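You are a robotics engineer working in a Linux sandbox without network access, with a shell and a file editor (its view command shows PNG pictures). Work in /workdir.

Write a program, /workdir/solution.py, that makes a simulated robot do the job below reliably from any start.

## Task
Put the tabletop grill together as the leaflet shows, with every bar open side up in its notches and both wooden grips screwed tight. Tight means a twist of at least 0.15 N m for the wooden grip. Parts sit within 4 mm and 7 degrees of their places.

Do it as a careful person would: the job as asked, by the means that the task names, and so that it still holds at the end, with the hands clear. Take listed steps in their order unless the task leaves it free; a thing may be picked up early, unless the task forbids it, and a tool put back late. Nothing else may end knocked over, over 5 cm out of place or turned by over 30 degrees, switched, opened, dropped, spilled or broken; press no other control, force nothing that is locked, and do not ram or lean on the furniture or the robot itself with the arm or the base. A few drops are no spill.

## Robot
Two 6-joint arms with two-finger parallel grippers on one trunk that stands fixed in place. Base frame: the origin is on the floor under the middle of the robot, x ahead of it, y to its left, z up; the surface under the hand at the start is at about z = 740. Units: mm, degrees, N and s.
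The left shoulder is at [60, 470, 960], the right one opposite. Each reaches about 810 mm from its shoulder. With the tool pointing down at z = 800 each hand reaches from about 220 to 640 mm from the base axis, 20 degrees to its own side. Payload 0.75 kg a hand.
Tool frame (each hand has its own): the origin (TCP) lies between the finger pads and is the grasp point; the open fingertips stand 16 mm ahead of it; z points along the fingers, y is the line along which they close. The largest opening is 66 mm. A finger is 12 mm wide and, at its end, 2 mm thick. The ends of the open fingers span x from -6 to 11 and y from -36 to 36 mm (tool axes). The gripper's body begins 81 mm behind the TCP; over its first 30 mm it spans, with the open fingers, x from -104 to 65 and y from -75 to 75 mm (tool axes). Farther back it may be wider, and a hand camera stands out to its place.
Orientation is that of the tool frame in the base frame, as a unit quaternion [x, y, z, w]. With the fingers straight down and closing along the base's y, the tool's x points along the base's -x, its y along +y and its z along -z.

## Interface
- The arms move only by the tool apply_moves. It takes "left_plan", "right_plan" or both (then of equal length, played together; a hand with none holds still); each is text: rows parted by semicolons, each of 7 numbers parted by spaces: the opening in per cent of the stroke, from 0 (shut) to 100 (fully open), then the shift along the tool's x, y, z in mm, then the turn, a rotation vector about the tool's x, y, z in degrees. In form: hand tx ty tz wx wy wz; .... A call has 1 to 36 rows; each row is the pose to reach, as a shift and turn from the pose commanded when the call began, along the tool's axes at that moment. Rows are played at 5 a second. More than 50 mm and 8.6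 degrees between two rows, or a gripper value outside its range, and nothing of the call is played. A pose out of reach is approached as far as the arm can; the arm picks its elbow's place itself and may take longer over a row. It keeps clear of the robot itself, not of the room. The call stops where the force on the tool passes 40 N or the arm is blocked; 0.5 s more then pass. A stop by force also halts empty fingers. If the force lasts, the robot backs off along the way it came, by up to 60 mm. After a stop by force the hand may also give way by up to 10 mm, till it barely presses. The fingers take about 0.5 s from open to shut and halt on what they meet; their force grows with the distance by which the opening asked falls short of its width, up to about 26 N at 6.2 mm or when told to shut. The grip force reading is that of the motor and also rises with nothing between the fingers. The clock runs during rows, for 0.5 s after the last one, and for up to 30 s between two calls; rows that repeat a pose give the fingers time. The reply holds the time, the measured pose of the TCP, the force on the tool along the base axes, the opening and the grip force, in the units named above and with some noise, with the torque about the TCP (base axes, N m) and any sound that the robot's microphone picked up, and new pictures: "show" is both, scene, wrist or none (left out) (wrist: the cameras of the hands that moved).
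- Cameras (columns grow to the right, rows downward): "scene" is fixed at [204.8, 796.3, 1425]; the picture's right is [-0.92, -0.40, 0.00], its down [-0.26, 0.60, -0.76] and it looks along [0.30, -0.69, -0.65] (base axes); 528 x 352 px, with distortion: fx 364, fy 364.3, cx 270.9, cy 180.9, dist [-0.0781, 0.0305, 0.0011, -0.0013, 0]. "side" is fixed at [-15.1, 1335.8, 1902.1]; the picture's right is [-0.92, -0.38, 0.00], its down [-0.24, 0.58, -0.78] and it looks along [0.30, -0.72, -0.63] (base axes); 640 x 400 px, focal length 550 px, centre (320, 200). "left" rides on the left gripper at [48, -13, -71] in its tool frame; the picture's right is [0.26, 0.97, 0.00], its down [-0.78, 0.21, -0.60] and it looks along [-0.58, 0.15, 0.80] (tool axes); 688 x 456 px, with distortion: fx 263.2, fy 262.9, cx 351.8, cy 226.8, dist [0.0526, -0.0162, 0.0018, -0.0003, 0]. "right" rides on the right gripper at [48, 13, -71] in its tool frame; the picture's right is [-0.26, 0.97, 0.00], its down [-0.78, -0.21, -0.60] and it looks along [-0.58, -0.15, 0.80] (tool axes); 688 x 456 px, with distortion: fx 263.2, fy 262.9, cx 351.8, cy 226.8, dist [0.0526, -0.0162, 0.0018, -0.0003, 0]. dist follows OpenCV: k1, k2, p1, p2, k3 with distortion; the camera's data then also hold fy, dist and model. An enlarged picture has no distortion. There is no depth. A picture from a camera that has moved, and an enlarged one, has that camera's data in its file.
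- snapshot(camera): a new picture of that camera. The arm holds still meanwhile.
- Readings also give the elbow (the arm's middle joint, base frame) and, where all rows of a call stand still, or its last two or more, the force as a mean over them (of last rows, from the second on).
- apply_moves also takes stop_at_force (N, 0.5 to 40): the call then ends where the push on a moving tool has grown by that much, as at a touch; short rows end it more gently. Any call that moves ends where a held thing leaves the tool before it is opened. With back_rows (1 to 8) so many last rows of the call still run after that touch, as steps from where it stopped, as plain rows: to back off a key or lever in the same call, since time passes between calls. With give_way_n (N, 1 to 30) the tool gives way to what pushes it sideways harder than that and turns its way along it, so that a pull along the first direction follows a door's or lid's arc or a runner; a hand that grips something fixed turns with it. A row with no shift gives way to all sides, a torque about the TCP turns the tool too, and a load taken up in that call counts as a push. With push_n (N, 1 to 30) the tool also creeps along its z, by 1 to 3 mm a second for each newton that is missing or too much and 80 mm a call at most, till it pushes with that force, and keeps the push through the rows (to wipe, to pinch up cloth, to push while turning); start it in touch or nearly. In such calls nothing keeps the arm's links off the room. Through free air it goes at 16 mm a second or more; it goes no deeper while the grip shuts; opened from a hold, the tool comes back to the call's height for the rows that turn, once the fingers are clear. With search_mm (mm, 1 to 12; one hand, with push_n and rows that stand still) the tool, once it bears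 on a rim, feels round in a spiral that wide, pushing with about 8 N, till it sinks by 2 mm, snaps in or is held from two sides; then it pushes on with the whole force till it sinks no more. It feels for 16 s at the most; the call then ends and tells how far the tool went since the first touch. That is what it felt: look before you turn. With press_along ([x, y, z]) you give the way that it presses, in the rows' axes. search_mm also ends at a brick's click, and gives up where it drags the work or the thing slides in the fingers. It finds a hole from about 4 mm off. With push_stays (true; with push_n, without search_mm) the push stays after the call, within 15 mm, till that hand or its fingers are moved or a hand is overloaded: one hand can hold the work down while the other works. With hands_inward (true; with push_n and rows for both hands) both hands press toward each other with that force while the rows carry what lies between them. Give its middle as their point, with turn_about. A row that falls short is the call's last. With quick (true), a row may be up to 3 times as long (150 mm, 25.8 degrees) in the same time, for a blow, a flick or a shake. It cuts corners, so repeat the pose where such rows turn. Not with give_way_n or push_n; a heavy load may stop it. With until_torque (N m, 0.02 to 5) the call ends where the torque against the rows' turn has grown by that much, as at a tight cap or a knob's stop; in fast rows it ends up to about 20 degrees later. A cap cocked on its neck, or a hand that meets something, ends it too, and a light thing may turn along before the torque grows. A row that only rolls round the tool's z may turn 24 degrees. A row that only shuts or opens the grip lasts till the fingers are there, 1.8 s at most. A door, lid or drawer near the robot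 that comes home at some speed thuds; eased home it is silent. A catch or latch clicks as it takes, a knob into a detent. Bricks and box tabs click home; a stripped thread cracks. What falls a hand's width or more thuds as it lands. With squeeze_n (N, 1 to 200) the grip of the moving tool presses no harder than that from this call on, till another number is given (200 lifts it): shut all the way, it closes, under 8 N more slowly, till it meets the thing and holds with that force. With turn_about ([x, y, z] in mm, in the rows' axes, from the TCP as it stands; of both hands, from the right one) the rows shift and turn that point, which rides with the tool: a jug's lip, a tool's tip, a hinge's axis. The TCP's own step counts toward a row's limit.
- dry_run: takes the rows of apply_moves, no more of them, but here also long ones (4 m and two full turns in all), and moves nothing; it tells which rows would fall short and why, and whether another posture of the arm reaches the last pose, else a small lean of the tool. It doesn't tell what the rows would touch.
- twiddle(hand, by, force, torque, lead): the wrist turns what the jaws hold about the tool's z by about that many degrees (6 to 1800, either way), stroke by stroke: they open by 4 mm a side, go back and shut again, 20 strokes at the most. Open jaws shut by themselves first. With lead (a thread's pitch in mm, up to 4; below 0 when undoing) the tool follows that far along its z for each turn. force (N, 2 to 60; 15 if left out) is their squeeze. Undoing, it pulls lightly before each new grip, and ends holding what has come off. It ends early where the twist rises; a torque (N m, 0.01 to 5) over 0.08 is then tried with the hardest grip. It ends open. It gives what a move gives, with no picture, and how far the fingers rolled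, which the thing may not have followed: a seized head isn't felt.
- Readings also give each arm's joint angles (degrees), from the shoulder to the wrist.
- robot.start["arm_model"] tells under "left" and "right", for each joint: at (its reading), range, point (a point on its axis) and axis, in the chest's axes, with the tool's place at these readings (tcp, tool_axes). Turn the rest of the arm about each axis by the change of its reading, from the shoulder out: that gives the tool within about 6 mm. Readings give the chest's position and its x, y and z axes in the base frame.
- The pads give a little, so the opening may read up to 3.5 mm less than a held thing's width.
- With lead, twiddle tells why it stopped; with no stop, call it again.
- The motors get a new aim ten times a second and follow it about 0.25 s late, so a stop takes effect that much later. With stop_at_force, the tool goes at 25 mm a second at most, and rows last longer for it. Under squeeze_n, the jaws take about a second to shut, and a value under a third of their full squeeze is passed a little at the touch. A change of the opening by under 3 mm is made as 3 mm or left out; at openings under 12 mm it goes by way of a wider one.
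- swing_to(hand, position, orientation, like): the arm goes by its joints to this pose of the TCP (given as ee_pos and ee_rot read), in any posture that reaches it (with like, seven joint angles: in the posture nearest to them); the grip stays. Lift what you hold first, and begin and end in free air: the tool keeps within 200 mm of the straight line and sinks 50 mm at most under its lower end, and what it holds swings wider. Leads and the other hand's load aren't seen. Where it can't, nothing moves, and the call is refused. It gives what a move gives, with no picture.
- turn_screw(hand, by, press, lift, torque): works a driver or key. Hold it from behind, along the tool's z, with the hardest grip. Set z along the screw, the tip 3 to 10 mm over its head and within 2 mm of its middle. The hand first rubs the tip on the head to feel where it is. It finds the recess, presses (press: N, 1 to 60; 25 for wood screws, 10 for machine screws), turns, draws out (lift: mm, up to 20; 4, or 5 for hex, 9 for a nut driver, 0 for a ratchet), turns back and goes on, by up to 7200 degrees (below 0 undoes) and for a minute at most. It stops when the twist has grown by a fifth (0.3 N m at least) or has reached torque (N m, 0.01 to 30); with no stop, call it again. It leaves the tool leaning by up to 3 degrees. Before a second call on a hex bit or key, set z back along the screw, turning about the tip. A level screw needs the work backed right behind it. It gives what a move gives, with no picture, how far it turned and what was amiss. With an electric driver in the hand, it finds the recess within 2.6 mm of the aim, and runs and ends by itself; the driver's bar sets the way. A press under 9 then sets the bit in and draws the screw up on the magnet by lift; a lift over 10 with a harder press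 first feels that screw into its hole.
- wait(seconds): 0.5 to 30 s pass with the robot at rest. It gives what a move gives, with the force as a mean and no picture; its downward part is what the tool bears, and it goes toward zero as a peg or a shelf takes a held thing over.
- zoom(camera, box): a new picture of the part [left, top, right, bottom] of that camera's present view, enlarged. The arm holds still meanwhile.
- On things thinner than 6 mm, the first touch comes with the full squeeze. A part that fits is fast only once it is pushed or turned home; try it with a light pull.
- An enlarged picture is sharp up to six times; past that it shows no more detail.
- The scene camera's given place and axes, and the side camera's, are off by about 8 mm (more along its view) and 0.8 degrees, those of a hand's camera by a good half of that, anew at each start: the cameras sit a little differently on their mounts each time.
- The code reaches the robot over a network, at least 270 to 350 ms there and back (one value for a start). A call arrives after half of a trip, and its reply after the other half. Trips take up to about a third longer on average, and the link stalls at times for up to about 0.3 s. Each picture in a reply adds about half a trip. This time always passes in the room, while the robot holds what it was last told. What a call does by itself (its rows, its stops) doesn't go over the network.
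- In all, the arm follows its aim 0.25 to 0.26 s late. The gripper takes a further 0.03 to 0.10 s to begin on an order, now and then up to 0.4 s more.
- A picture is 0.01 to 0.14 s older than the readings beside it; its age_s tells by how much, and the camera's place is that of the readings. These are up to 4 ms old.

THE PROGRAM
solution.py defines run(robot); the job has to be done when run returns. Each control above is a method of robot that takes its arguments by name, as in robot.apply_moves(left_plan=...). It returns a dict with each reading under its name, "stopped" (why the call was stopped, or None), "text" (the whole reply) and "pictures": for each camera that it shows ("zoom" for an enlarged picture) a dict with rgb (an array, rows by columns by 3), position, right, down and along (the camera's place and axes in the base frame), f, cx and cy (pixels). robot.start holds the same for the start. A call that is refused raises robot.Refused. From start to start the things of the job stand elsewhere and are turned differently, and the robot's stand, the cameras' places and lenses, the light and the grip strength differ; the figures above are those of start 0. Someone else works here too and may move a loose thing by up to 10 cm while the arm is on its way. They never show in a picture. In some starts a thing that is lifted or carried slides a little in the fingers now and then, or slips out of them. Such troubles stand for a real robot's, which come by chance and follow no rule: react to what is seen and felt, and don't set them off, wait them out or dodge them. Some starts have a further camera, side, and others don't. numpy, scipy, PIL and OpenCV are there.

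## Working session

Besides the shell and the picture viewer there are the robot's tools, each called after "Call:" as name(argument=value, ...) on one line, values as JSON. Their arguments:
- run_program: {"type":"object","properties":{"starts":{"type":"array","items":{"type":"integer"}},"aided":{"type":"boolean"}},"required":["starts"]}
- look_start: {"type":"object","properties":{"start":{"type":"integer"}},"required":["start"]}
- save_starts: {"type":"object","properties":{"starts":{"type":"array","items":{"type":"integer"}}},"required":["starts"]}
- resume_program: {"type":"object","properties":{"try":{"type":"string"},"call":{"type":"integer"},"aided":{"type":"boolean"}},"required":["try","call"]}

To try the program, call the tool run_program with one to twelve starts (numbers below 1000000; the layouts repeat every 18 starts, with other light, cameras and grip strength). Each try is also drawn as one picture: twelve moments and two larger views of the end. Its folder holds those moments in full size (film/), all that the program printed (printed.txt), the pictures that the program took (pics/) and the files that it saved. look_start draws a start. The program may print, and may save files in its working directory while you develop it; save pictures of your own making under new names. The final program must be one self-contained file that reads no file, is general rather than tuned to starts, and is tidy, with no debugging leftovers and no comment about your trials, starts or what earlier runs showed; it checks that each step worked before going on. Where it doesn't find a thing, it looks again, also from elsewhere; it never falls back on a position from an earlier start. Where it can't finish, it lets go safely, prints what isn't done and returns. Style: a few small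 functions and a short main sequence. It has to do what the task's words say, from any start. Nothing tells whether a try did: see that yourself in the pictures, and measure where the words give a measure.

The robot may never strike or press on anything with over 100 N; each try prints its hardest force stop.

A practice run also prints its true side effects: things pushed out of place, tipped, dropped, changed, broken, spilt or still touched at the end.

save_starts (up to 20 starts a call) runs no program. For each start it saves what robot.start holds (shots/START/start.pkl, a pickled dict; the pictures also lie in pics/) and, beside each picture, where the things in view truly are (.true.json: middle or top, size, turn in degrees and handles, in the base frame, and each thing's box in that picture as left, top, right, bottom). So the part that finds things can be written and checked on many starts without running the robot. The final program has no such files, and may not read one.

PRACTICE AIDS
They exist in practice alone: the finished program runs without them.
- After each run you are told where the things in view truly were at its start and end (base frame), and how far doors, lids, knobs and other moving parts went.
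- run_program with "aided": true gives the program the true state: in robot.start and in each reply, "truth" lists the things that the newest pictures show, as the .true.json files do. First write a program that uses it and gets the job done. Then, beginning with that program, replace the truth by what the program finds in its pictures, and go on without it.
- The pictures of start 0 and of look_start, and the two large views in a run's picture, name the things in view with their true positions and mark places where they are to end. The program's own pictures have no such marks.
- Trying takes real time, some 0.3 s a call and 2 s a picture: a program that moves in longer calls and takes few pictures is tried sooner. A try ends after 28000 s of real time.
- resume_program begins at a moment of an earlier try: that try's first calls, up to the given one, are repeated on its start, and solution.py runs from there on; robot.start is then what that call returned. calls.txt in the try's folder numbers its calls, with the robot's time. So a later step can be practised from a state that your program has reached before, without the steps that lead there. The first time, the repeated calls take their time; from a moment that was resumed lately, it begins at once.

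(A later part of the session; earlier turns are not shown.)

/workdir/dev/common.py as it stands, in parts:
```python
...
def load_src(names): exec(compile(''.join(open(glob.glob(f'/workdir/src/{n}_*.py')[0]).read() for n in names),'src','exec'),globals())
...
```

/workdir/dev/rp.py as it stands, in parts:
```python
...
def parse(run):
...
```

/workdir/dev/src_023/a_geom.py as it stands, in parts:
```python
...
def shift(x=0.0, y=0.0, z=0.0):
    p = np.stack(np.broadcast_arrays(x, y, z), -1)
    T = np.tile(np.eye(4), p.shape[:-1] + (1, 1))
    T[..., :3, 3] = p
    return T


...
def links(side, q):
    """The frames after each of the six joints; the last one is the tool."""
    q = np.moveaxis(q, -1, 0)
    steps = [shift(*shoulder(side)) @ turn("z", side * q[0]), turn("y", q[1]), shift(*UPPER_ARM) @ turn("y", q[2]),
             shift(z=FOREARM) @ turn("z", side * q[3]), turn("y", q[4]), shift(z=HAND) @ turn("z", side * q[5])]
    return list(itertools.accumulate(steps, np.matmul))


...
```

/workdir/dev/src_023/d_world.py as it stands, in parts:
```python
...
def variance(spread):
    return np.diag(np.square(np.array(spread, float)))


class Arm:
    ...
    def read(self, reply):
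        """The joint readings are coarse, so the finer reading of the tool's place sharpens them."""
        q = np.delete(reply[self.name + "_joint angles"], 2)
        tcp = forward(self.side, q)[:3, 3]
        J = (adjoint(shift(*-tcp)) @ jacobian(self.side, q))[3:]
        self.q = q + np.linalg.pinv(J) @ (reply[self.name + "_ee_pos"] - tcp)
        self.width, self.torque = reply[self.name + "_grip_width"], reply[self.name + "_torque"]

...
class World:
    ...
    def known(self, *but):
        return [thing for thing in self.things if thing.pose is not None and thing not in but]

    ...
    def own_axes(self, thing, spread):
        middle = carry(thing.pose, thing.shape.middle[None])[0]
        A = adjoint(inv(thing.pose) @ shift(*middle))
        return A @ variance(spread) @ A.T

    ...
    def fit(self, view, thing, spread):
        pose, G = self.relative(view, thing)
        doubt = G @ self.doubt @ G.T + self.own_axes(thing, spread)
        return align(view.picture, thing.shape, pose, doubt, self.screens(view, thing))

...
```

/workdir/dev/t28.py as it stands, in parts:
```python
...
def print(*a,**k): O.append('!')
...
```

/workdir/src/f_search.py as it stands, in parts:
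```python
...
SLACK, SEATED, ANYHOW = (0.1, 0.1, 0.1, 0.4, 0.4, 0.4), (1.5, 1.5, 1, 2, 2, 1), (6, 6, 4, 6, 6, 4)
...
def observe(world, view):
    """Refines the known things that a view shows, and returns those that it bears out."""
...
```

```bash
cd /workdir/dev && cat > t56.py <<'EOF'
# how the camera pose of each view departs from one constant set of arm errors
exec(open('common.py').read()); load_src('abcdefghijkl'); exec(open('rp.py').read())
np.set_printoptions(precision=2,suppress=True,linewidth=200)
run,lo,hi=sys.argv[1],int(sys.argv[2]),int(sys.argv[3])
calls,view,state=parse(run); out=[]
def gravity(side,q):
    F=links(side,q); masses=[(F[1]@shift(30,0,150),1.5),(F[2]@shift(z=150),1.2),(F[5]@shift(-10,0,-110),1.0)]
    axes=(2,1,1,2,1,2); first=(0,0,1,2,2,2)
    return np.array([sum(m*np.cross(M[:3,3]-T[:3,3],(0,0,-9.81e-3))@T[:3,k]*(side if k==2 else 1) for M,m in masses[f:]) for T,k,f in zip(F,axes,first)])
for n in [c for c in calls if lo<=c<=hi]:
    w=state(n); v=view(n); a=v.arm; e0=a.errors.copy()
    w.doubt[:]=np.eye(len(w.doubt))*1e-6
    for t in w.known(): w.doubt[t.slot,t.slot]=w.own_axes(t,(.02,.02,.05,.3,.3,.1) if not t.kind.grasps else (.5,.5,.3,.7,.7,.5))
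    j=slice(a.slot.start,a.slot.start+6); w.doubt[j,j]=variance((.4,.4,.5,1,1,1))
    m=observe(w,v); m=observe(w,v); tot=0;good=0
    for t in w.known():
        f=w.fit(v,t,SLACK)
        if f: tot+=f.count; good+=f.count*f.quality
    print(n,a.name[0],f"f{v.picture.focal[0]:.0f} n{tot} q{good/max(tot,1):.2f}",'de',(a.errors-e0)[:6],'sd',np.sqrt(w.doubt[j,j].diagonal()),'g',gravity(a.side,v.q),flush=True)
    out.append((n,a.name,v.q,(a.errors-e0)[:6],w.doubt[j,j].copy(),tot,good/max(tot,1)))
pickle.dump(out,open(f'/tmp/t56_{run}_{lo}.pkl','wb'))
EOF
(timeout 550 python3 t56.py 025_start73 560 760 > /tmp/a.txt 2>&1 &); timeout 550 python3 t56.py 025_start73 761 968 > /tmp/b.txt 2>&1; sleep 20; cat /tmp/a.txt /tmp/b.txt | sort -k2,2 -k1,1n | cut -c1-170
```

```text
564 l f720 n2293 q0.79 de [-0.2   0.11  0.23  0.34  0.   -0.24] sd [0.08 0.12 0.21 0.11 0.18 0.17] g [ 0.    9.44  5.05 -0.41  0.32 -0.01]
579 l f735 n2118 q0.76 de [ 0.12  0.1   0.03  0.38 -0.17  0.06] sd [0.18 0.18 0.33 0.3  0.28 0.35] g [ 0.    9.48  5.05 -0.41  0.32 -0.01]
582 l f275 n1052 q0.88 de [-0.1  -0.14 -0.18  0.44  0.39  0.08] sd [0.18 0.22 0.31 0.19 0.26 0.26] g [ 0.   11.64  4.06 -0.11 -0.34  0.  ]
593 l f275 n1791 q0.52 de [-0.01  0.41 -0.27 -0.11 -0.12 -0.25] sd [0.08 0.15 0.31 0.22 0.22 0.2 ] g [ 0.   12.72  4.82  0.37  0.12  0.  ]
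611 l f275 n2295 q0.71 de [-0.04 -0.11  0.09  0.17 -0.21 -0.05] sd [0.09 0.14 0.29 0.19 0.2  0.22] g [ 0.   12.17  4.82  0.37  0.11  0.  ]
617 l f275 n722 q0.85 de [-0.17 -0.16  0.08  0.2   0.36 -0.1 ] sd [0.19 0.24 0.33 0.18 0.32 0.34] g [ 0.   10.35  3.92 -0.04 -0.24 -0.  ]
620 l f275 n401 q0.94 de [ 0.22 -0.09 -0.1  -0.07  0.52  0.64] sd [0.24 0.22 0.32 0.25 0.31 0.43] g [ 0.   10.07  4.04 -0.03 -0.12  0.  ]
629 l f275 n1598 q0.56 de [ 0.09  0.27 -0.11 -0.33 -0.19  0.11] sd [0.11 0.16 0.34 0.24 0.25 0.25] g [ 0.   12.62  4.78  0.15  0.08  0.  ]
647 l f275 n2180 q0.74 de [ 0.05  0.08  0.02 -0.1  -0.16 -0.17] sd [0.1  0.15 0.32 0.19 0.22 0.19] g [ 0.   12.2   4.81  0.16  0.09 -0.  ]
653 l f275 n107 q0.95 de [-0.03 -0.18  0.17 -0.03  0.54  0.23] sd [0.26 0.2  0.34 0.33 0.43 0.49] g [ 0.    5.62  3.64  0.07  0.21 -0.  ]
664 l f435 n140 q0.25 de [0. 0. 0. 0. 0. 0.] sd [0.4 0.4 0.5 1.  1.  1. ] g [ 0.   10.51  3.54  0.23  0.58  0.02]
671 l f461 n1706 q0.89 de [ 0.06  0.11 -0.36 -0.07  0.04  0.18] sd [0.15 0.21 0.36 0.15 0.22 0.14] g [ 0.   10.75  4.53 -0.06  0.02  0.01]
674 l f451 n786 q0.72 de [ 0.41  0.23  0.21 -0.21 -0.69 -0.02] sd [0.09 0.2  0.39 0.12 0.16 0.26] g [ 0.   12.7   4.34 -0.6  -0.27 -0.02]
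677 l f482 n523 q0.81 de [ 0.49  0.42 -0.57 -0.67  0.17  0.43] sd [0.09 0.18 0.32 0.14 0.23 0.14] g [ 0.   11.87  4.65  0.23 -0.06  0.01]
680 l f275 n139 q0.85 de [-0.11 -0.16 -0.    0.46  0.62 -0.14] sd [0.24 0.18 0.32 0.31 0.41 0.47] g [ 0.    5.94  3.66  0.07  0.2  -0.  ]
689 l f435 n140 q0.23 de [0. 0. 0. 0. 0. 0.] sd [0.4 0.4 0.5 1.  1.  1. ] g [ 0.   10.51  3.54  0.23  0.58  0.02]
696 l f484 n406 q0.81 de [-0.1  -0.43  0.07  0.18  0.64 -0.18] sd [0.3  0.23 0.32 0.22 0.31 0.39] g [ 0.    1.86  4.92 -0.06  0.33 -0.01]
699 l f275 n138 q0.95 de [ 0.03 -0.24  0.25  0.28  0.28 -0.05] sd [0.24 0.18 0.32 0.32 0.39 0.48] g [ 0.    5.89  3.7   0.07  0.23 -0.  ]
710 l f275 n1353 q0.54 de [ 0.2   0.31 -0.13 -0.26 -0.2   0.14] sd [0.08 0.17 0.33 0.17 0.25 0.17] g [ 0.   12.6   4.84  0.19  0.14 -0.  ]
727 l f275 n1931 q0.75 de [ 0.11  0.12  0.16 -0.11 -0.48  0.02] sd [0.09 0.18 0.35 0.16 0.24 0.15] g [ 0.   12.43  4.84  0.19  0.15  0.  ]
733 l f275 n1722 q0.77 de [ 0.18  0.33 -0.18 -0.4  -0.25  0.37] sd [0.07 0.1  0.15 0.22 0.13 0.23] g [ 0.   10.2   3.43 -0.47 -0.38 -0.07]
743 l f275 n1073 q0.51 de [ 0.17  0.26  0.23 -0.13 -0.56 -0.05] sd [0.11 0.18 0.33 0.23 0.28 0.24] g [ 0.   12.24  4.82  0.18  0.15 -0.  ]
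760 l f275 n1570 q0.81 de [ 0.2   0.07  0.14 -0.15 -0.29  0.1 ] sd [0.11 0.18 0.35 0.19 0.26 0.19] g [ 0.   12.09  4.87  0.19  0.16 -0.  ]
765 l f512 n4120 q0.90 de [ 0.12  0.12  0.04 -0.4  -0.3   0.25] sd [0.11 0.15 0.28 0.16 0.19 0.15] g [ 0.   10.06  5.02 -0.21  0.33  0.04]
771 l f275 n2237 q0.84 de [ 0.01 -0.05  0.39  0.08 -0.5   0.07] sd [0.06 0.08 0.15 0.11 0.15 0.14] g [ 0.   10.86  4.53  0.01  0.12 -0.  ]
780 l f275 n1306 q0.60 de [-0.19 -0.22  0.33  0.32  0.15 -0.23] sd [0.13 0.15 0.28 0.24 0.29 0.31] g [ 0.   11.21  4.36 -0.05  0.09 -0.  ]
814 l f275 n1408 q0.53 de [-0.12 -0.38  0.46  0.07  0.33 -0.15] sd [0.18 0.16 0.33 0.34 0.42 0.5 ] g [ 0.   11.02  4.33 -0.06  0.13 -0.  ]
839 l f412 n1897 q0.83 de [-0.08  0.45 -0.3  -0.24 -0.29 -0.77] sd [0.18 0.18 0.3  0.26 0.27 0.28] g [0.   7.56 5.   0.03 0.31 0.03]
842 l f658 n427 q0.52 de [ 0.22 -0.24 -0.4  -0.93 -0.69 -0.76] sd [0.13 0.22 0.37 0.17 0.24 0.24] g [ 0.   12.32  4.28 -0.34 -0.37 -0.06]
848 l f611 n1203 q0.73 de [-0.29  0.33  0.34 -0.03 -1.02 -0.98] sd [0.12 0.12 0.21 0.27 0.25 0.35] g [0.   6.59 4.63 0.17 0.43 0.02]
864 l f1108 n202 q0.27 de [0. 0. 0. 0. 0. 0.] sd [0.4 0.4 0.5 1.  1.  1. ] g [ 0.    6.34  4.63 -0.46  0.07  0.06]
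878 l f1127 n175 q0.89 de [ 0.11 -0.02  0.02 -0.19  0.02 -0.27] sd [0.34 0.37 0.38 0.35 0.53 0.58] g [ 0.    6.35  4.61 -0.46  0.06  0.06]
882 l f275 n2213 q0.88 de [-0.29  0.01  0.34 -0.03 -0.56 -1.03] sd [0.07 0.09 0.19 0.13 0.17 0.16] g [ 0.   11.51  4.64  0.02  0.13 -0.  ]
896 l f275 n1577 q0.57 de [-0.39  0.17 -0.08  0.28 -0.54 -1.21] sd [0.12 0.15 0.28 0.22 0.28 0.29] g [ 0.   11.16  4.38 -0.06  0.09 -0.  ]
943 l f275 n734 q0.62 de [ 0.12  0.37 -0.21 -0.46 -0.88 -0.48] sd [0.13 0.17 0.31 0.23 0.31 0.28] g [ 0.   10.99  4.6   0.07  0.08 -0.  ]
949 l f469 n4029 q0.86 de [-0.18  0.3  -0.1   0.02 -0.28 -0.95] sd [0.11 0.14 0.28 0.17 0.21 0.14] g [ 0.   10.56  5.04 -0.03  0.35  0.04]
957 l f467 n4330 q0.86 de [-0.5   0.13  0.12  0.45 -0.34 -1.35] sd [0.11 0.15 0.29 0.14 0.21 0.14] g [ 0.    9.83  4.98 -0.1   0.32  0.02]
963 l f466 n3747 q0.91 de [-0.1   0.42 -0.34 -0.09 -0.28 -0.77] sd [0.09 0.17 0.33 0.15 0.2  0.14] g [ 0.   11.76  4.89 -0.31  0.22  0.03]
561 r f275 n1286 q0.54 de [ 0.52 -0.01 -0.76 -1.22  1.32  0.67] sd [0.16 0.2  0.33 0.26 0.28 0.22] g [ 0.   11.69  4.61 -0.02  0.01  0.  ]
577 r f275 n1578 q0.72 de [ 0.01  0.03 -0.   -0.1  -0.05 -0.12] sd [0.09 0.19 0.33 0.13 0.24 0.11] g [ 0.   11.9   4.72 -0.03  0.01  0.  ]
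596 r f460 n2954 q0.70 de [-0.11  0.06  0.1   0.14 -0.12 -0.24] sd [0.05 0.15 0.22 0.07 0.16 0.16] g [ 0.   10.14  4.58 -0.63 -0.09  0.06]
613 r f481 n2950 q0.80 de [-0.11  0.17 -0.1   0.15  0.05 -0.07] sd [0.05 0.14 0.2  0.06 0.14 0.15] g [ 0.   10.18  4.58 -0.63 -0.08  0.06]
632 r f575 n2557 q0.68 de [-0.06  0.13  0.01  0.12 -0.13 -0.19] sd [0.09 0.16 0.25 0.12 0.18 0.2 ] g [ 0.    9.51  4.73 -0.57  0.03  0.03]
649 r f578 n2614 q0.74 de [-0.1   0.19 -0.04  0.24 -0.06 -0.17] sd [0.08 0.15 0.24 0.11 0.18 0.19] g [ 0.    9.46  4.74 -0.57  0.03  0.03]
713 r f625 n2127 q0.71 de [-0.08  0.03  0.08  0.16 -0.08 -0.14] sd [0.07 0.16 0.23 0.08 0.17 0.15] g [ 0.    9.71  4.7  -0.6  -0.    0.03]
729 r f630 n2196 q0.75 de [-0.11  0.15  0.02  0.24 -0.08 -0.21] sd [0.06 0.14 0.21 0.07 0.15 0.13] g [ 0.    9.75  4.7  -0.6  -0.    0.03]
746 r f820 n1647 q0.64 de [ 0.45  0.44 -0.69 -0.95  0.65  0.68] sd [0.16 0.15 0.25 0.25 0.24 0.3 ] g [ 0.    5.74  5.25 -0.09  0.59 -0.03]
762 r f839 n1793 q0.75 de [-0.06  0.1   0.05  0.23 -0.29 -0.21] sd [0.15 0.14 0.24 0.24 0.23 0.29] g [ 0.    5.69  5.25 -0.09  0.6  -0.03]
768 r f592 n4219 q0.92 de [-0.28  0.05 -0.06  0.22  0.06 -0.22] sd [0.15 0.21 0.29 0.11 0.18 0.19] g [ 0.    7.26  4.67 -0.41  0.05  0.01]
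783 r f1019 n782 q0.73 de [ 0.05  0.17 -0.16 -0.1  -0.09  0.11] sd [0.16 0.15 0.26 0.29 0.26 0.35] g [ 0.    8.47  5.16  0.08  0.48 -0.05]
786 r f1145 n629 q0.66 de [-0.19 -0.25 -0.08  0.17  0.07 -0.02] sd [0.15 0.24 0.41 0.23 0.33 0.24] g [ 0.   11.56  4.91 -0.46  0.19 -0.05]
817 r f1091 n527 q0.44 de [ 0.89  0.05 -0.46  0.92 -3.17  0.92] sd [0.14 0.28 0.41 0.27 0.28 0.3 ] g [ 0.   12.09  4.75 -0.53  0.14 -0.06]
820 r f987 n600 q0.68 de [-0.15  0.29 -0.64 -0.09  0.55  0.31] sd [0.17 0.17 0.22 0.52 0.31 0.57] g [ 0.    8.31  4.88  0.17  0.39 -0.04]
851 r f275 n99 q1.00 de [ 0.01 -0.   -0.04 -0.09 -0.08 -0.13] sd [0.28 0.23 0.37 0.38 0.38 0.56] g [0.   9.77 4.41 0.   0.14 0.  ]
861 r f275 n633 q0.46 de [-0.3   0.33 -0.41 -0.11 -0.19  0.33] sd [0.15 0.13 0.29 0.37 0.38 0.42] g [ 0.   10.91  4.11 -0.    0.13 -0.  ]
876 r f275 n1177 q0.74 de [-0.36 -0.2  -0.52  0.97  1.08 -0.25] sd [0.12 0.1  0.21 0.2  0.22 0.22] g [ 0.   10.59  4.49 -0.01  0.14  0.  ]
899 r f1000 n720 q0.61 de [-0.94  0.15 -0.56  1.12  0.23 -0.89] sd [0.19 0.22 0.28 0.32 0.41 0.36] g [ 0.    8.32  5.04 -0.31  0.36  0.06]
903 r f978 n411 q0.67 de [-0.55  0.24 -0.38  0.04 -0.17  0.02] sd [0.13 0.16 0.32 0.18 0.31 0.22] g [ 0.   11.68  4.69  0.59  0.02 -0.02]
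945 r f965 n326 q0.57 de [-0.04  0.14 -0.05 -0.36  0.01  0.38] sd [0.14 0.17 0.32 0.19 0.32 0.28] g [ 0.   11.71  4.66  0.59  0.   -0.02]
954 r f462 n3642 q0.84 de [-0.33  0.01  0.2   0.09 -0.25  0.44] sd [0.07 0.2  0.32 0.1  0.17 0.14] g [ 0.   11.88  4.6  -0.49 -0.04  0.04]
960 r f520 n3774 q0.85 de [-0.22 -0.17  0.37 -0.06 -0.34  0.52] sd [0.08 0.18 0.31 0.1  0.16 0.17] g [ 0.   11.39  4.59 -0.54 -0.06  0.02]
966 r f456 n3539 q0.84 de [-0.17 -0.11  0.14 -0.07 -0.28  0.66] sd [0.08 0.18 0.28 0.12 0.17 0.17] g [ 0.   11.15  4.62 -0.53 -0.09  0.02]
```

```bash
cd /workdir && cp -r src dev/src_025 && wc -l src/* && cat src/d_world.py src/g_motion.py
```

```text
  132 src/a_geom.py
  166 src/b_shapes.py
  137 src/c_vision.py
  219 src/d_world.py
   68 src/e_parts.py
  229 src/f_search.py
  184 src/g_motion.py
  229 src/h_look.py
  132 src/i_plan.py
  202 src/j_skills.py
  114 src/k_drag.py
  131 src/l_job.py
   14 src/z_main.py
 1957 total
# ---------------------------------------------------------------- what is known of arms and things

FINGERS = finger_shape()
OPEN = 66.0


@functools.lru_cache(None)
def gripper_shape(width, solids=None):
    return Shape(gripper_solids(width)[:solids], spacing=50)


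def variance(spread):
    return np.diag(np.square(np.array(spread, float)))


class Arm:
    """An arm's readings and errors: offsets of its six joints, of its base and of its camera."""

    def __init__(self, name, start):
        self.name, self.side = name, 1 if name == "right" else -1
        self.errors, self.slot, self.mount = np.zeros(18), None, camera_mount(self.side)
        self.aim, self.sense, self.trim, self.opening, self.held = None, np.zeros(6), np.zeros((2, 6)), OPEN, None
        self.adrift = False
        self.sample = Picture(start["pictures"][name])
        self.cast = self.colour_cast()
        self.read(start)
        self.bias = (self.given_tool(start["pictures"][name]) - forward(self.side, self.q))[:3, 3]

    def colour_cast(self):
        """The fingers serve as a grey card."""
        spots = np.concatenate(mirrored([np.linspace((4, 34, 4), (12, 44, -32), 20)], 1))
        colour = np.median(self.sample.at(self.sample.log, self.sample.project(carry(inv(self.mount), spots))[None])[0], 0)
        return colour - colour.mean()

    def read(self, reply):
        """The joint readings are coarse, so the finer reading of the tool's place sharpens them."""
        q = np.delete(reply[self.name + "_joint angles"], 2)
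        tcp = forward(self.side, q)[:3, 3]
        J = (adjoint(shift(*-tcp)) @ jacobian(self.side, q))[3:]
        self.q = q + np.linalg.pinv(J) @ (reply[self.name + "_ee_pos"] - tcp)
        self.width, self.torque = reply[self.name + "_grip_width"], reply[self.name + "_torque"]

    def given_tool(self, data):
        axes = Rotation.from_matrix(np.column_stack([data["right"], data["down"], data["along"]]))
        return frame([*axes.as_rotvec() / DEG, *data["position"]]) @ inv(self.mount)

    def base(self):
        return shift(*shoulder(self.side)) @ frame(self.errors[6:12]) @ shift(*-shoulder(self.side))

    def tool(self, q=None):
        """Where the tool truly is at these joint readings."""
        return self.base() @ forward(self.side, (self.q if q is None else q) + self.errors[:6])

    def joints(self, tool):
        """The joint readings at which the tool truly is at this pose."""
        return inverse(self.side, inv(self.base()) @ tool) - self.errors[:6]

    def lens(self):
        return self.mount @ frame(self.errors[12:])

    def tool_slopes(self, q):
        return np.hstack([jacobian(self.side, q + self.errors[:6]), adjoint(shift(*shoulder(self.side))), np.zeros((6, 6))])

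    def first_doubt(self):
        """The hand may be turned by some degrees against its reading, but is shifted by some millimetres only."""
        doubt = variance([1.2, 0.8, 0.8, 2.5, 2, 2.5, 0.15, 0.15, 0.05, 2, 2, 1.2, 0.5, 0.5, 0.5, 4, 4, 8])
        middle = shift(400, -100 * self.side, 800)
        G = (adjoint(inv(middle)) @ self.tool_slopes(inverse(self.side, middle @ turn("y", 180))))[3:]
        return inv(inv(doubt) + G.T @ G / 5 ** 2)


class Thing:
    """pose is in the base frame, in the tool's axes while an arm holds the thing, and None while it is lost."""

    def __init__(self, kind):
        self.kind, self.pose, self.holder, self.grasp, self.slot, self.tight = kind, None, None, None, None, False
        self.last, self.source, self.failures, self.misses = (450, 0), None, 0, 0

    @property
    def shape(self):
        return self.kind.shape

    def where(self):
        return self.holder.tool() @ self.pose if self.holder else self.pose

    def bears(self, poses):
        return (abs(inv(self.pose) @ poses)[..., :2, 3] < self.shape.high[:2]).all(-1)

    def lose(self):
        if self.pose is not None:
            self.last = tuple(self.where()[:2, 3])
        if self.holder:
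            self.holder.held = None
        self.pose, self.holder, self.tight = None, None, False


View = collections.namedtuple("View", "picture arm q width")


def camera_of(view):
    return view.arm.tool(view.q) @ view.arm.lens()


class World:
    """A Kalman filter over the errors of both arms and the poses of all things."""

    def __init__(self, robot, arms, things):
        self.robot, self.arms, self.things, self.barriers, self.table = robot, arms, things, [], None
        self.box, self.board, self.rack = things[:3]
        self.tries = collections.Counter()
        ends = np.cumsum([18] * len(arms) + [6] * len(things))
        for member, first, end in zip(arms + things, [0, *ends], ends):
            member.slot = slice(first, end)
        self.doubt = np.eye(ends[-1])
        for arm in arms:
            self.doubt[arm.slot, arm.slot] = arm.first_doubt()

    def known(self, *but):
        return [thing for thing in self.things if thing.pose is not None and thing not in but]

    def riders(self, board):
        """The parts that stand on a board, or in the firebox."""
        parts = [thing for thing in self.known() if thing.kind.grasps and not thing.holder and not board.kind.grasps]
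        return [part for part in parts if board.bears(part.pose)]

    def other(self, arm):
        return self.arms[arm is self.arms[0]]

    def save(self):
        return self.doubt.copy(), [arm.errors.copy() for arm in self.arms], [thing.pose for thing in self.things]

    def restore(self, saved):
        self.doubt = saved[0].copy()
        for arm, errors in zip(self.arms, saved[1]):
            arm.errors = errors.copy()
        for thing, pose in zip(self.things, saved[2]):
            thing.pose = pose

    def put(self, thing, pose, spread):
        """Starts anew on a thing's pose; spread is along the base's axes, or the tool's for a held thing."""
        thing.pose, thing.misses = pose, 0
        self.doubt[thing.slot] = self.doubt[:, thing.slot] = 0
        self.doubt[thing.slot, thing.slot] = self.own_axes(thing, spread)

    def loosen(self, thing, spread):
        """Allows that a thing has moved, together with what stands on it."""
        G = np.zeros((len(self.doubt), 6))
        for other in [thing] + self.riders(thing):
            G[other.slot] = adjoint(inv(other.pose) @ thing.pose)
        self.doubt += G @ self.own_axes(thing, spread) @ G.T

    def drift(self, arm, travelled):
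        """An arm's errors are not quite the same in another posture."""
        joints = slice(arm.slot.start, arm.slot.start + 6)
        self.doubt[joints, joints] += variance([0.03, 0.04, 0.04, 0.1, 0.1, 0.1]) * min(1, travelled.max() / 40)

    def own_axes(self, thing, spread):
        middle = carry(thing.pose, thing.shape.middle[None])[0]
        A = adjoint(inv(thing.pose) @ shift(*middle))
        return A @ variance(spread) @ A.T

    def relative(self, view, thing):
        """A thing's pose in a view, and how it depends on all unknowns."""
        camera, G = camera_of(view), np.zeros((6, len(self.doubt)))
        place = view.arm.tool(view.q) @ thing.pose if thing.holder is view.arm else thing.where()
        A = adjoint(inv(place))
        G[:, thing.slot] = np.eye(6)
        G[:, view.arm.slot][:, 12:] = -A @ adjoint(camera)
        if thing.holder is not view.arm:
            G[:, view.arm.slot] -= A @ view.arm.tool_slopes(view.q)
            if thing.holder:
                G[:, thing.holder.slot] += A @ thing.holder.tool_slopes(thing.holder.q)
        return inv(camera) @ place, G

    def screens(self, view, *but):
        """Whatever may stand between the camera and a thing."""
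        back = inv(camera_of(view))
        hands = [(gripper_shape(round(view.width), 2), inv(view.arm.lens()), 1.0)]
        hands += [(gripper_shape(round(arm.width)), back @ arm.tool(), 3.0) for arm in self.arms if arm is not view.arm]
        return hands + [(other.shape, back @ other.where(), -0.3) for other in self.known(*but)]

    def fit(self, view, thing, spread):
        pose, G = self.relative(view, thing)
        doubt = G @ self.doubt @ G.T + self.own_axes(thing, spread)
        return align(view.picture, thing.shape, pose, doubt, self.screens(view, thing))

    def learn(self, view, thing, fit, spread=None):
        """Takes a fit in. One that contradicts what was known shows that the thing has moved by up to spread."""
        H, noise, total = fit.information, self.own_axes(thing, (0.05, 0.05, 0.05, 0.2, 0.2, 0.2)), 0
        pose, G = self.relative(view, thing)
        gap = step_of(inv(pose) @ fit.pose)
        if spread and gap @ solve(np.eye(6) + H @ (G @ self.doubt @ G.T + noise), H @ gap) > 20:
            self.loosen(thing, spread)
        for _ in range(3):
            gain = self.doubt @ G.T @ inv(np.eye(6) + H @ (G @ self.doubt @ G.T + noise))
            change = gain @ (fit.pull + H @ (gap + (G * total).sum(1))) - total
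            total = total + change
            for arm in self.arms:
                arm.errors += change[arm.slot]
            for other in self.known():
                other.pose = other.pose @ frame(change[other.slot])
            shrink = gain @ H @ G @ self.doubt
            pose, G = self.relative(view, thing)
            gap = step_of(inv(pose) @ fit.pose)
        self.doubt -= (shrink + shrink.T) / 2

    def learn_mount(self, arm, pictures):
        """The fingers alone stay sharp in the mean of an arm's pictures."""
        picture = copy.copy(pictures[0])
        picture.log = np.log(np.mean([np.exp(p.log) for p in pictures], 0))
        mount = slice(arm.slot.start + 12, arm.slot.stop)
        A = adjoint(arm.mount)
        fit = max((align(picture, FINGERS, inv(arm.mount @ shift(z=z)), A @ self.doubt[mount, mount] @ A.T)
                   for z in (-8, 0, 8)), key=lambda fit: fit.quality)
        arm.errors[12:] = step_of(inv(fit.pose @ arm.mount))
        self.doubt[mount, mount] = variance((0.25, 0.25, 0.25, 0.35, 0.35, 0.4))
        return fit.quality > 0.65


# ---------------------------------------------------------------- moving

HOME = np.array([10, -20, 100, 0, 90, 0.0])
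HAND_BALLS = np.array([[0, 0, -200, 55], [0, 0, -145, 55], [0, 0, -95, 80], [-85, 0, -115, 42], [55, 0, -80, 38],
                       [0, 0, -45, 62], [0, 0, 0, 40]])
TRUNK = [block((0, 183), (-585, 585), (TABLE, 848))] + [lathe(*shoulder(side)[:2], [(radius, TABLE), (radius, top)])
                                                        for side in (-1, 1) for radius, top in ((115, 920), (75, 1100))]


class Trouble(Exception):
    """A step that did not go as planned."""


@functools.lru_cache(None)
def hand_points(width):
    solids = gripper_solids(width)
    return np.concatenate([skin(solids[:2], 4), skin(solids[2:], 14)])


def bulk(arm):
    """Points on the hand and on what it holds, in the tool's axes."""
    if arm.held:
        return np.concatenate([hand_points(round(arm.width)), carry(arm.held.pose, arm.held.shape.skin)])
    return hand_points(round(max(arm.width, arm.opening)))


def obstacles(world, *but):
    return relief_of(world.known(*but), TRUNK + world.barriers)


def balls(arm, q):
    """Spheres round the forearm, the hand and what it holds."""
    frames, own = links(arm.side, q), HAND_BALLS
    if arm.held:
        own = np.concatenate([own, np.insert(carry(arm.held.pose, arm.held.kind.core), 3, 25, 1)])
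    forearm = shift(z=np.arange(0, 300, 60))[:, :3, 3]
    return np.concatenate([carry(frames[2], forearm), carry(frames[5], own[:, :3])], -2), np.r_[[45] * 5, own[:, 3]]


def arm_gap(arm, q, other, other_q):
    (a, ra), (b, rb) = balls(arm, q), balls(other, other_q)
    return (norm(a[..., :, None, :] - b[..., None, :, :], axis=-1) - ra[:, None] - rb).min((-1, -2))


def order(world, control, **arguments):
    """Calls one of the robot's controls and takes the readings."""
    try:
        reply = getattr(world.robot, control)(**arguments)
    except world.robot.Refused as refusal:
        raise Trouble(refusal)
    for arm in world.arms:
        arm.read(reply)
    return reply


def note_stop(arm, reply):
    """After a stop, or a pose out of reach, the commanded pose is no longer known well."""
    reason = reply["stopped"] or ("out of reach" in reply["text"] and "a pose was out of reach")
    if reason:
        arm.aim, arm.sense, arm.adrift = arm.q + lead(arm, arm.q, 0), np.zeros(6), True
        if arm.held and "left the tool" in reason:
            arm.held.lose()
    return reason


def lead(arm, q, sense):
    """How far ahead of each joint its aim lies while it turns in this sense. The shoulder's grows with its load."""
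    load = 0.68 * np.sin((q[1] + 11) * DEG) + 0.41 * np.sin((q[1] + q[2]) * DEG)
    play, sag = arm.trim + [[0.13, 0.47 + 0.78 * load, 0.4, 0.17, 0.17, 0.12], [0, 1.68 * load, 0.33, 0, 0.1, 0]]
    return sense * play - sag


def swing(world, arm, q):
    """Goes to joint angles by the robot's own means, after which the commanded pose is known."""
    aim = q + lead(arm, q, 0)
    T = forward(arm.side, aim)
    reply = order(world, "swing_to", hand=arm.name, position=T[:3, 3].tolist(), like=np.insert(q, 2, 0).tolist(),
                  orientation=Rotation.from_matrix(T[:3, :3]).as_quat().tolist())
    arm.aim, arm.sense, arm.adrift = aim, np.zeros(6), False
    if note_stop(arm, reply):
        raise Trouble(reply["stopped"])


def command(world, arm, aims, **options):
    """Sends joint aims as rows; returns why the robot stopped, if it did."""
    for first in range(0, len(aims), 22):
        part = np.array(aims[first:first + 22])
        steps = step_of(inv(forward(arm.side, arm.aim)) @ forward(arm.side, part))
        rows = ";".join(" ".join(f"{v:.3f}" for v in (arm.opening / OPEN * 100, *step[3:], *step[:3])) for step in steps)
        reply = order(world, "apply_moves", **{arm.name + "_plan": rows}, **options)
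        arm.aim = part[-1]
        if reason := note_stop(arm, reply):
            return reason


def between(arm, start, end, stride=45.0):
    """Joint angles on the way from start to end, at most stride apart."""
    T = forward(arm.side, np.linspace(start, end, 9))
    steps = step_of(inv(T[:-1]) @ T[1:])
    count = 8 * max(norm(steps[:, 3:], axis=1).max() / stride, norm(steps[:, :3], axis=1).max() / 7.5)
    return list(np.linspace(start, end, int(count) + 2)[1:])


def follow(world, arm, path, onward=False):
    """Goes along joint angles, each joint led by as much as it trails. onward builds on the lead that it has now."""
    at, aims = arm.q, [arm.aim]
    extra = onward * (arm.aim - at - lead(arm, at, arm.sense))
    for q in path:
        moves = abs(q - at) > 0.03
        arm.sense, at = np.where(moves, np.sign(q - at), arm.sense), np.where(moves, q, at)
        aims += between(arm, aims[-1], at + lead(arm, at, arm.sense) + extra)
    world.drift(arm, abs(np.diff([arm.q, *path], axis=0)).sum(0))
    if reason := command(world, arm, aims[1:] + aims[-1:] * (not onward)):
        raise Trouble(reason)


def line(arm, start, end, stride):
    step = step_of(inv(start) @ end)
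    count = int(max(norm(step[3:]) / stride, norm(step[:3]) / 5)) + 1
    return list(arm.joints(start @ frame(np.outer(np.arange(1, count + 1) / count, step))))


def nudge(world, arm, tool, marks, least=0.55):
    """A short step that brings marks (tool axes) to where they are at a tool pose.
    Shoulder and elbow have much play, so they turn back only for more than least degrees."""
    points, twists, weights = carry(arm.tool(), marks), arm.tool_slopes(arm.q)[:, :6].T, (1, 1, 0.5)
    J = ((np.cross(twists[:, None, :3] * DEG, points) + twists[:, None, 3:]) * weights).reshape(6, -1).T
    error = ((carry(tool, marks) - points) * weights).ravel()
    if abs(error).max() > 60:
        raise Trouble("the hand is far from its place")
    step = np.linalg.lstsq(J, error, rcond=None)[0]
    free = (step * arm.sense >= 0) | (abs(step) > (0, least, least, 0, 0, 0))
    follow(world, arm, [arm.q + np.linalg.lstsq(J * free, error, rcond=None)[0]], onward=True)


def settle(world, arm, tool, marks, within):
    """Corrects in free air until the marks are at their places."""
    for _ in range(4):
        if norm((carry(arm.tool(), marks) - carry(tool, marks)) * (1, 1, 0.3), axis=1).max() < within:
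            break
        nudge(world, arm, tool, marks)


def is_in_way(arm, path, other):
    return arm_gap(arm, np.array(path), other, other.q).min() < 15


def way(world, arm, goal, relief):
    """The lowest clear path to joint angles, if there is one: straight up, across by the joints, straight down."""
    points, ends, other = bulk(arm), arm.tool(np.array([arm.q, goal])), world.other(arm)
    heights = (0, 25, 50, 80, 120, 170, 230, 300)
    for up, down in sorted(itertools.product(heights, heights), key=sum):
        rise = line(arm, ends[0], shift(z=up) @ ends[0], 15) if up else [arm.q]
        fall = line(arm, ends[1], shift(z=down) @ ends[1], 25)[::-1] if down else []
        across = between(arm, rise[-1], (fall + [goal])[0], 15)
        path = rise + across[2::3] + fall + [goal]
        if joint_room(np.array(path)).min() < -6 or other.held and goal is not HOME and is_in_way(arm, path, other):
            continue
        if relief.room(carry(arm.tool(np.array(rise[-1:] + across)), points), 10).min() > 12:
            return path


def travel(world, arm, goal):
    """Goes to joint angles through free air; the other arm makes room unless it holds something."""
    if arm.adrift:
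        arm.adrift = False
        swing(world, arm, arm.joints(shift(z=20) @ arm.tool()).clip(JOINT_LOW - 3, JOINT_HIGH))
    other, path = world.other(arm), way(world, arm, goal, obstacles(world))
    if path is None:
        raise Trouble("no clear way")
    if goal is not HOME and norm(other.q - HOME) > 5 and is_in_way(arm, path, other):
        travel(world, other, HOME)
    follow(world, arm, path)
    miss = (arm.q - goal).clip(-0.5, 0.5) * (abs(path[0] - goal) > 3)
    arm.trim += 0.15 * np.array([-arm.sense * miss, miss])


def set_opening(world, arm, opening, **options):
    """Lets the arm go slack where it is and moves the fingers."""
    arm.opening, arm.sense = opening, 0.5 * arm.sense
    aims = between(arm, arm.aim, arm.q + lead(arm, arm.q, arm.sense))
    command(world, arm, aims + aims[-1:], **options)
```

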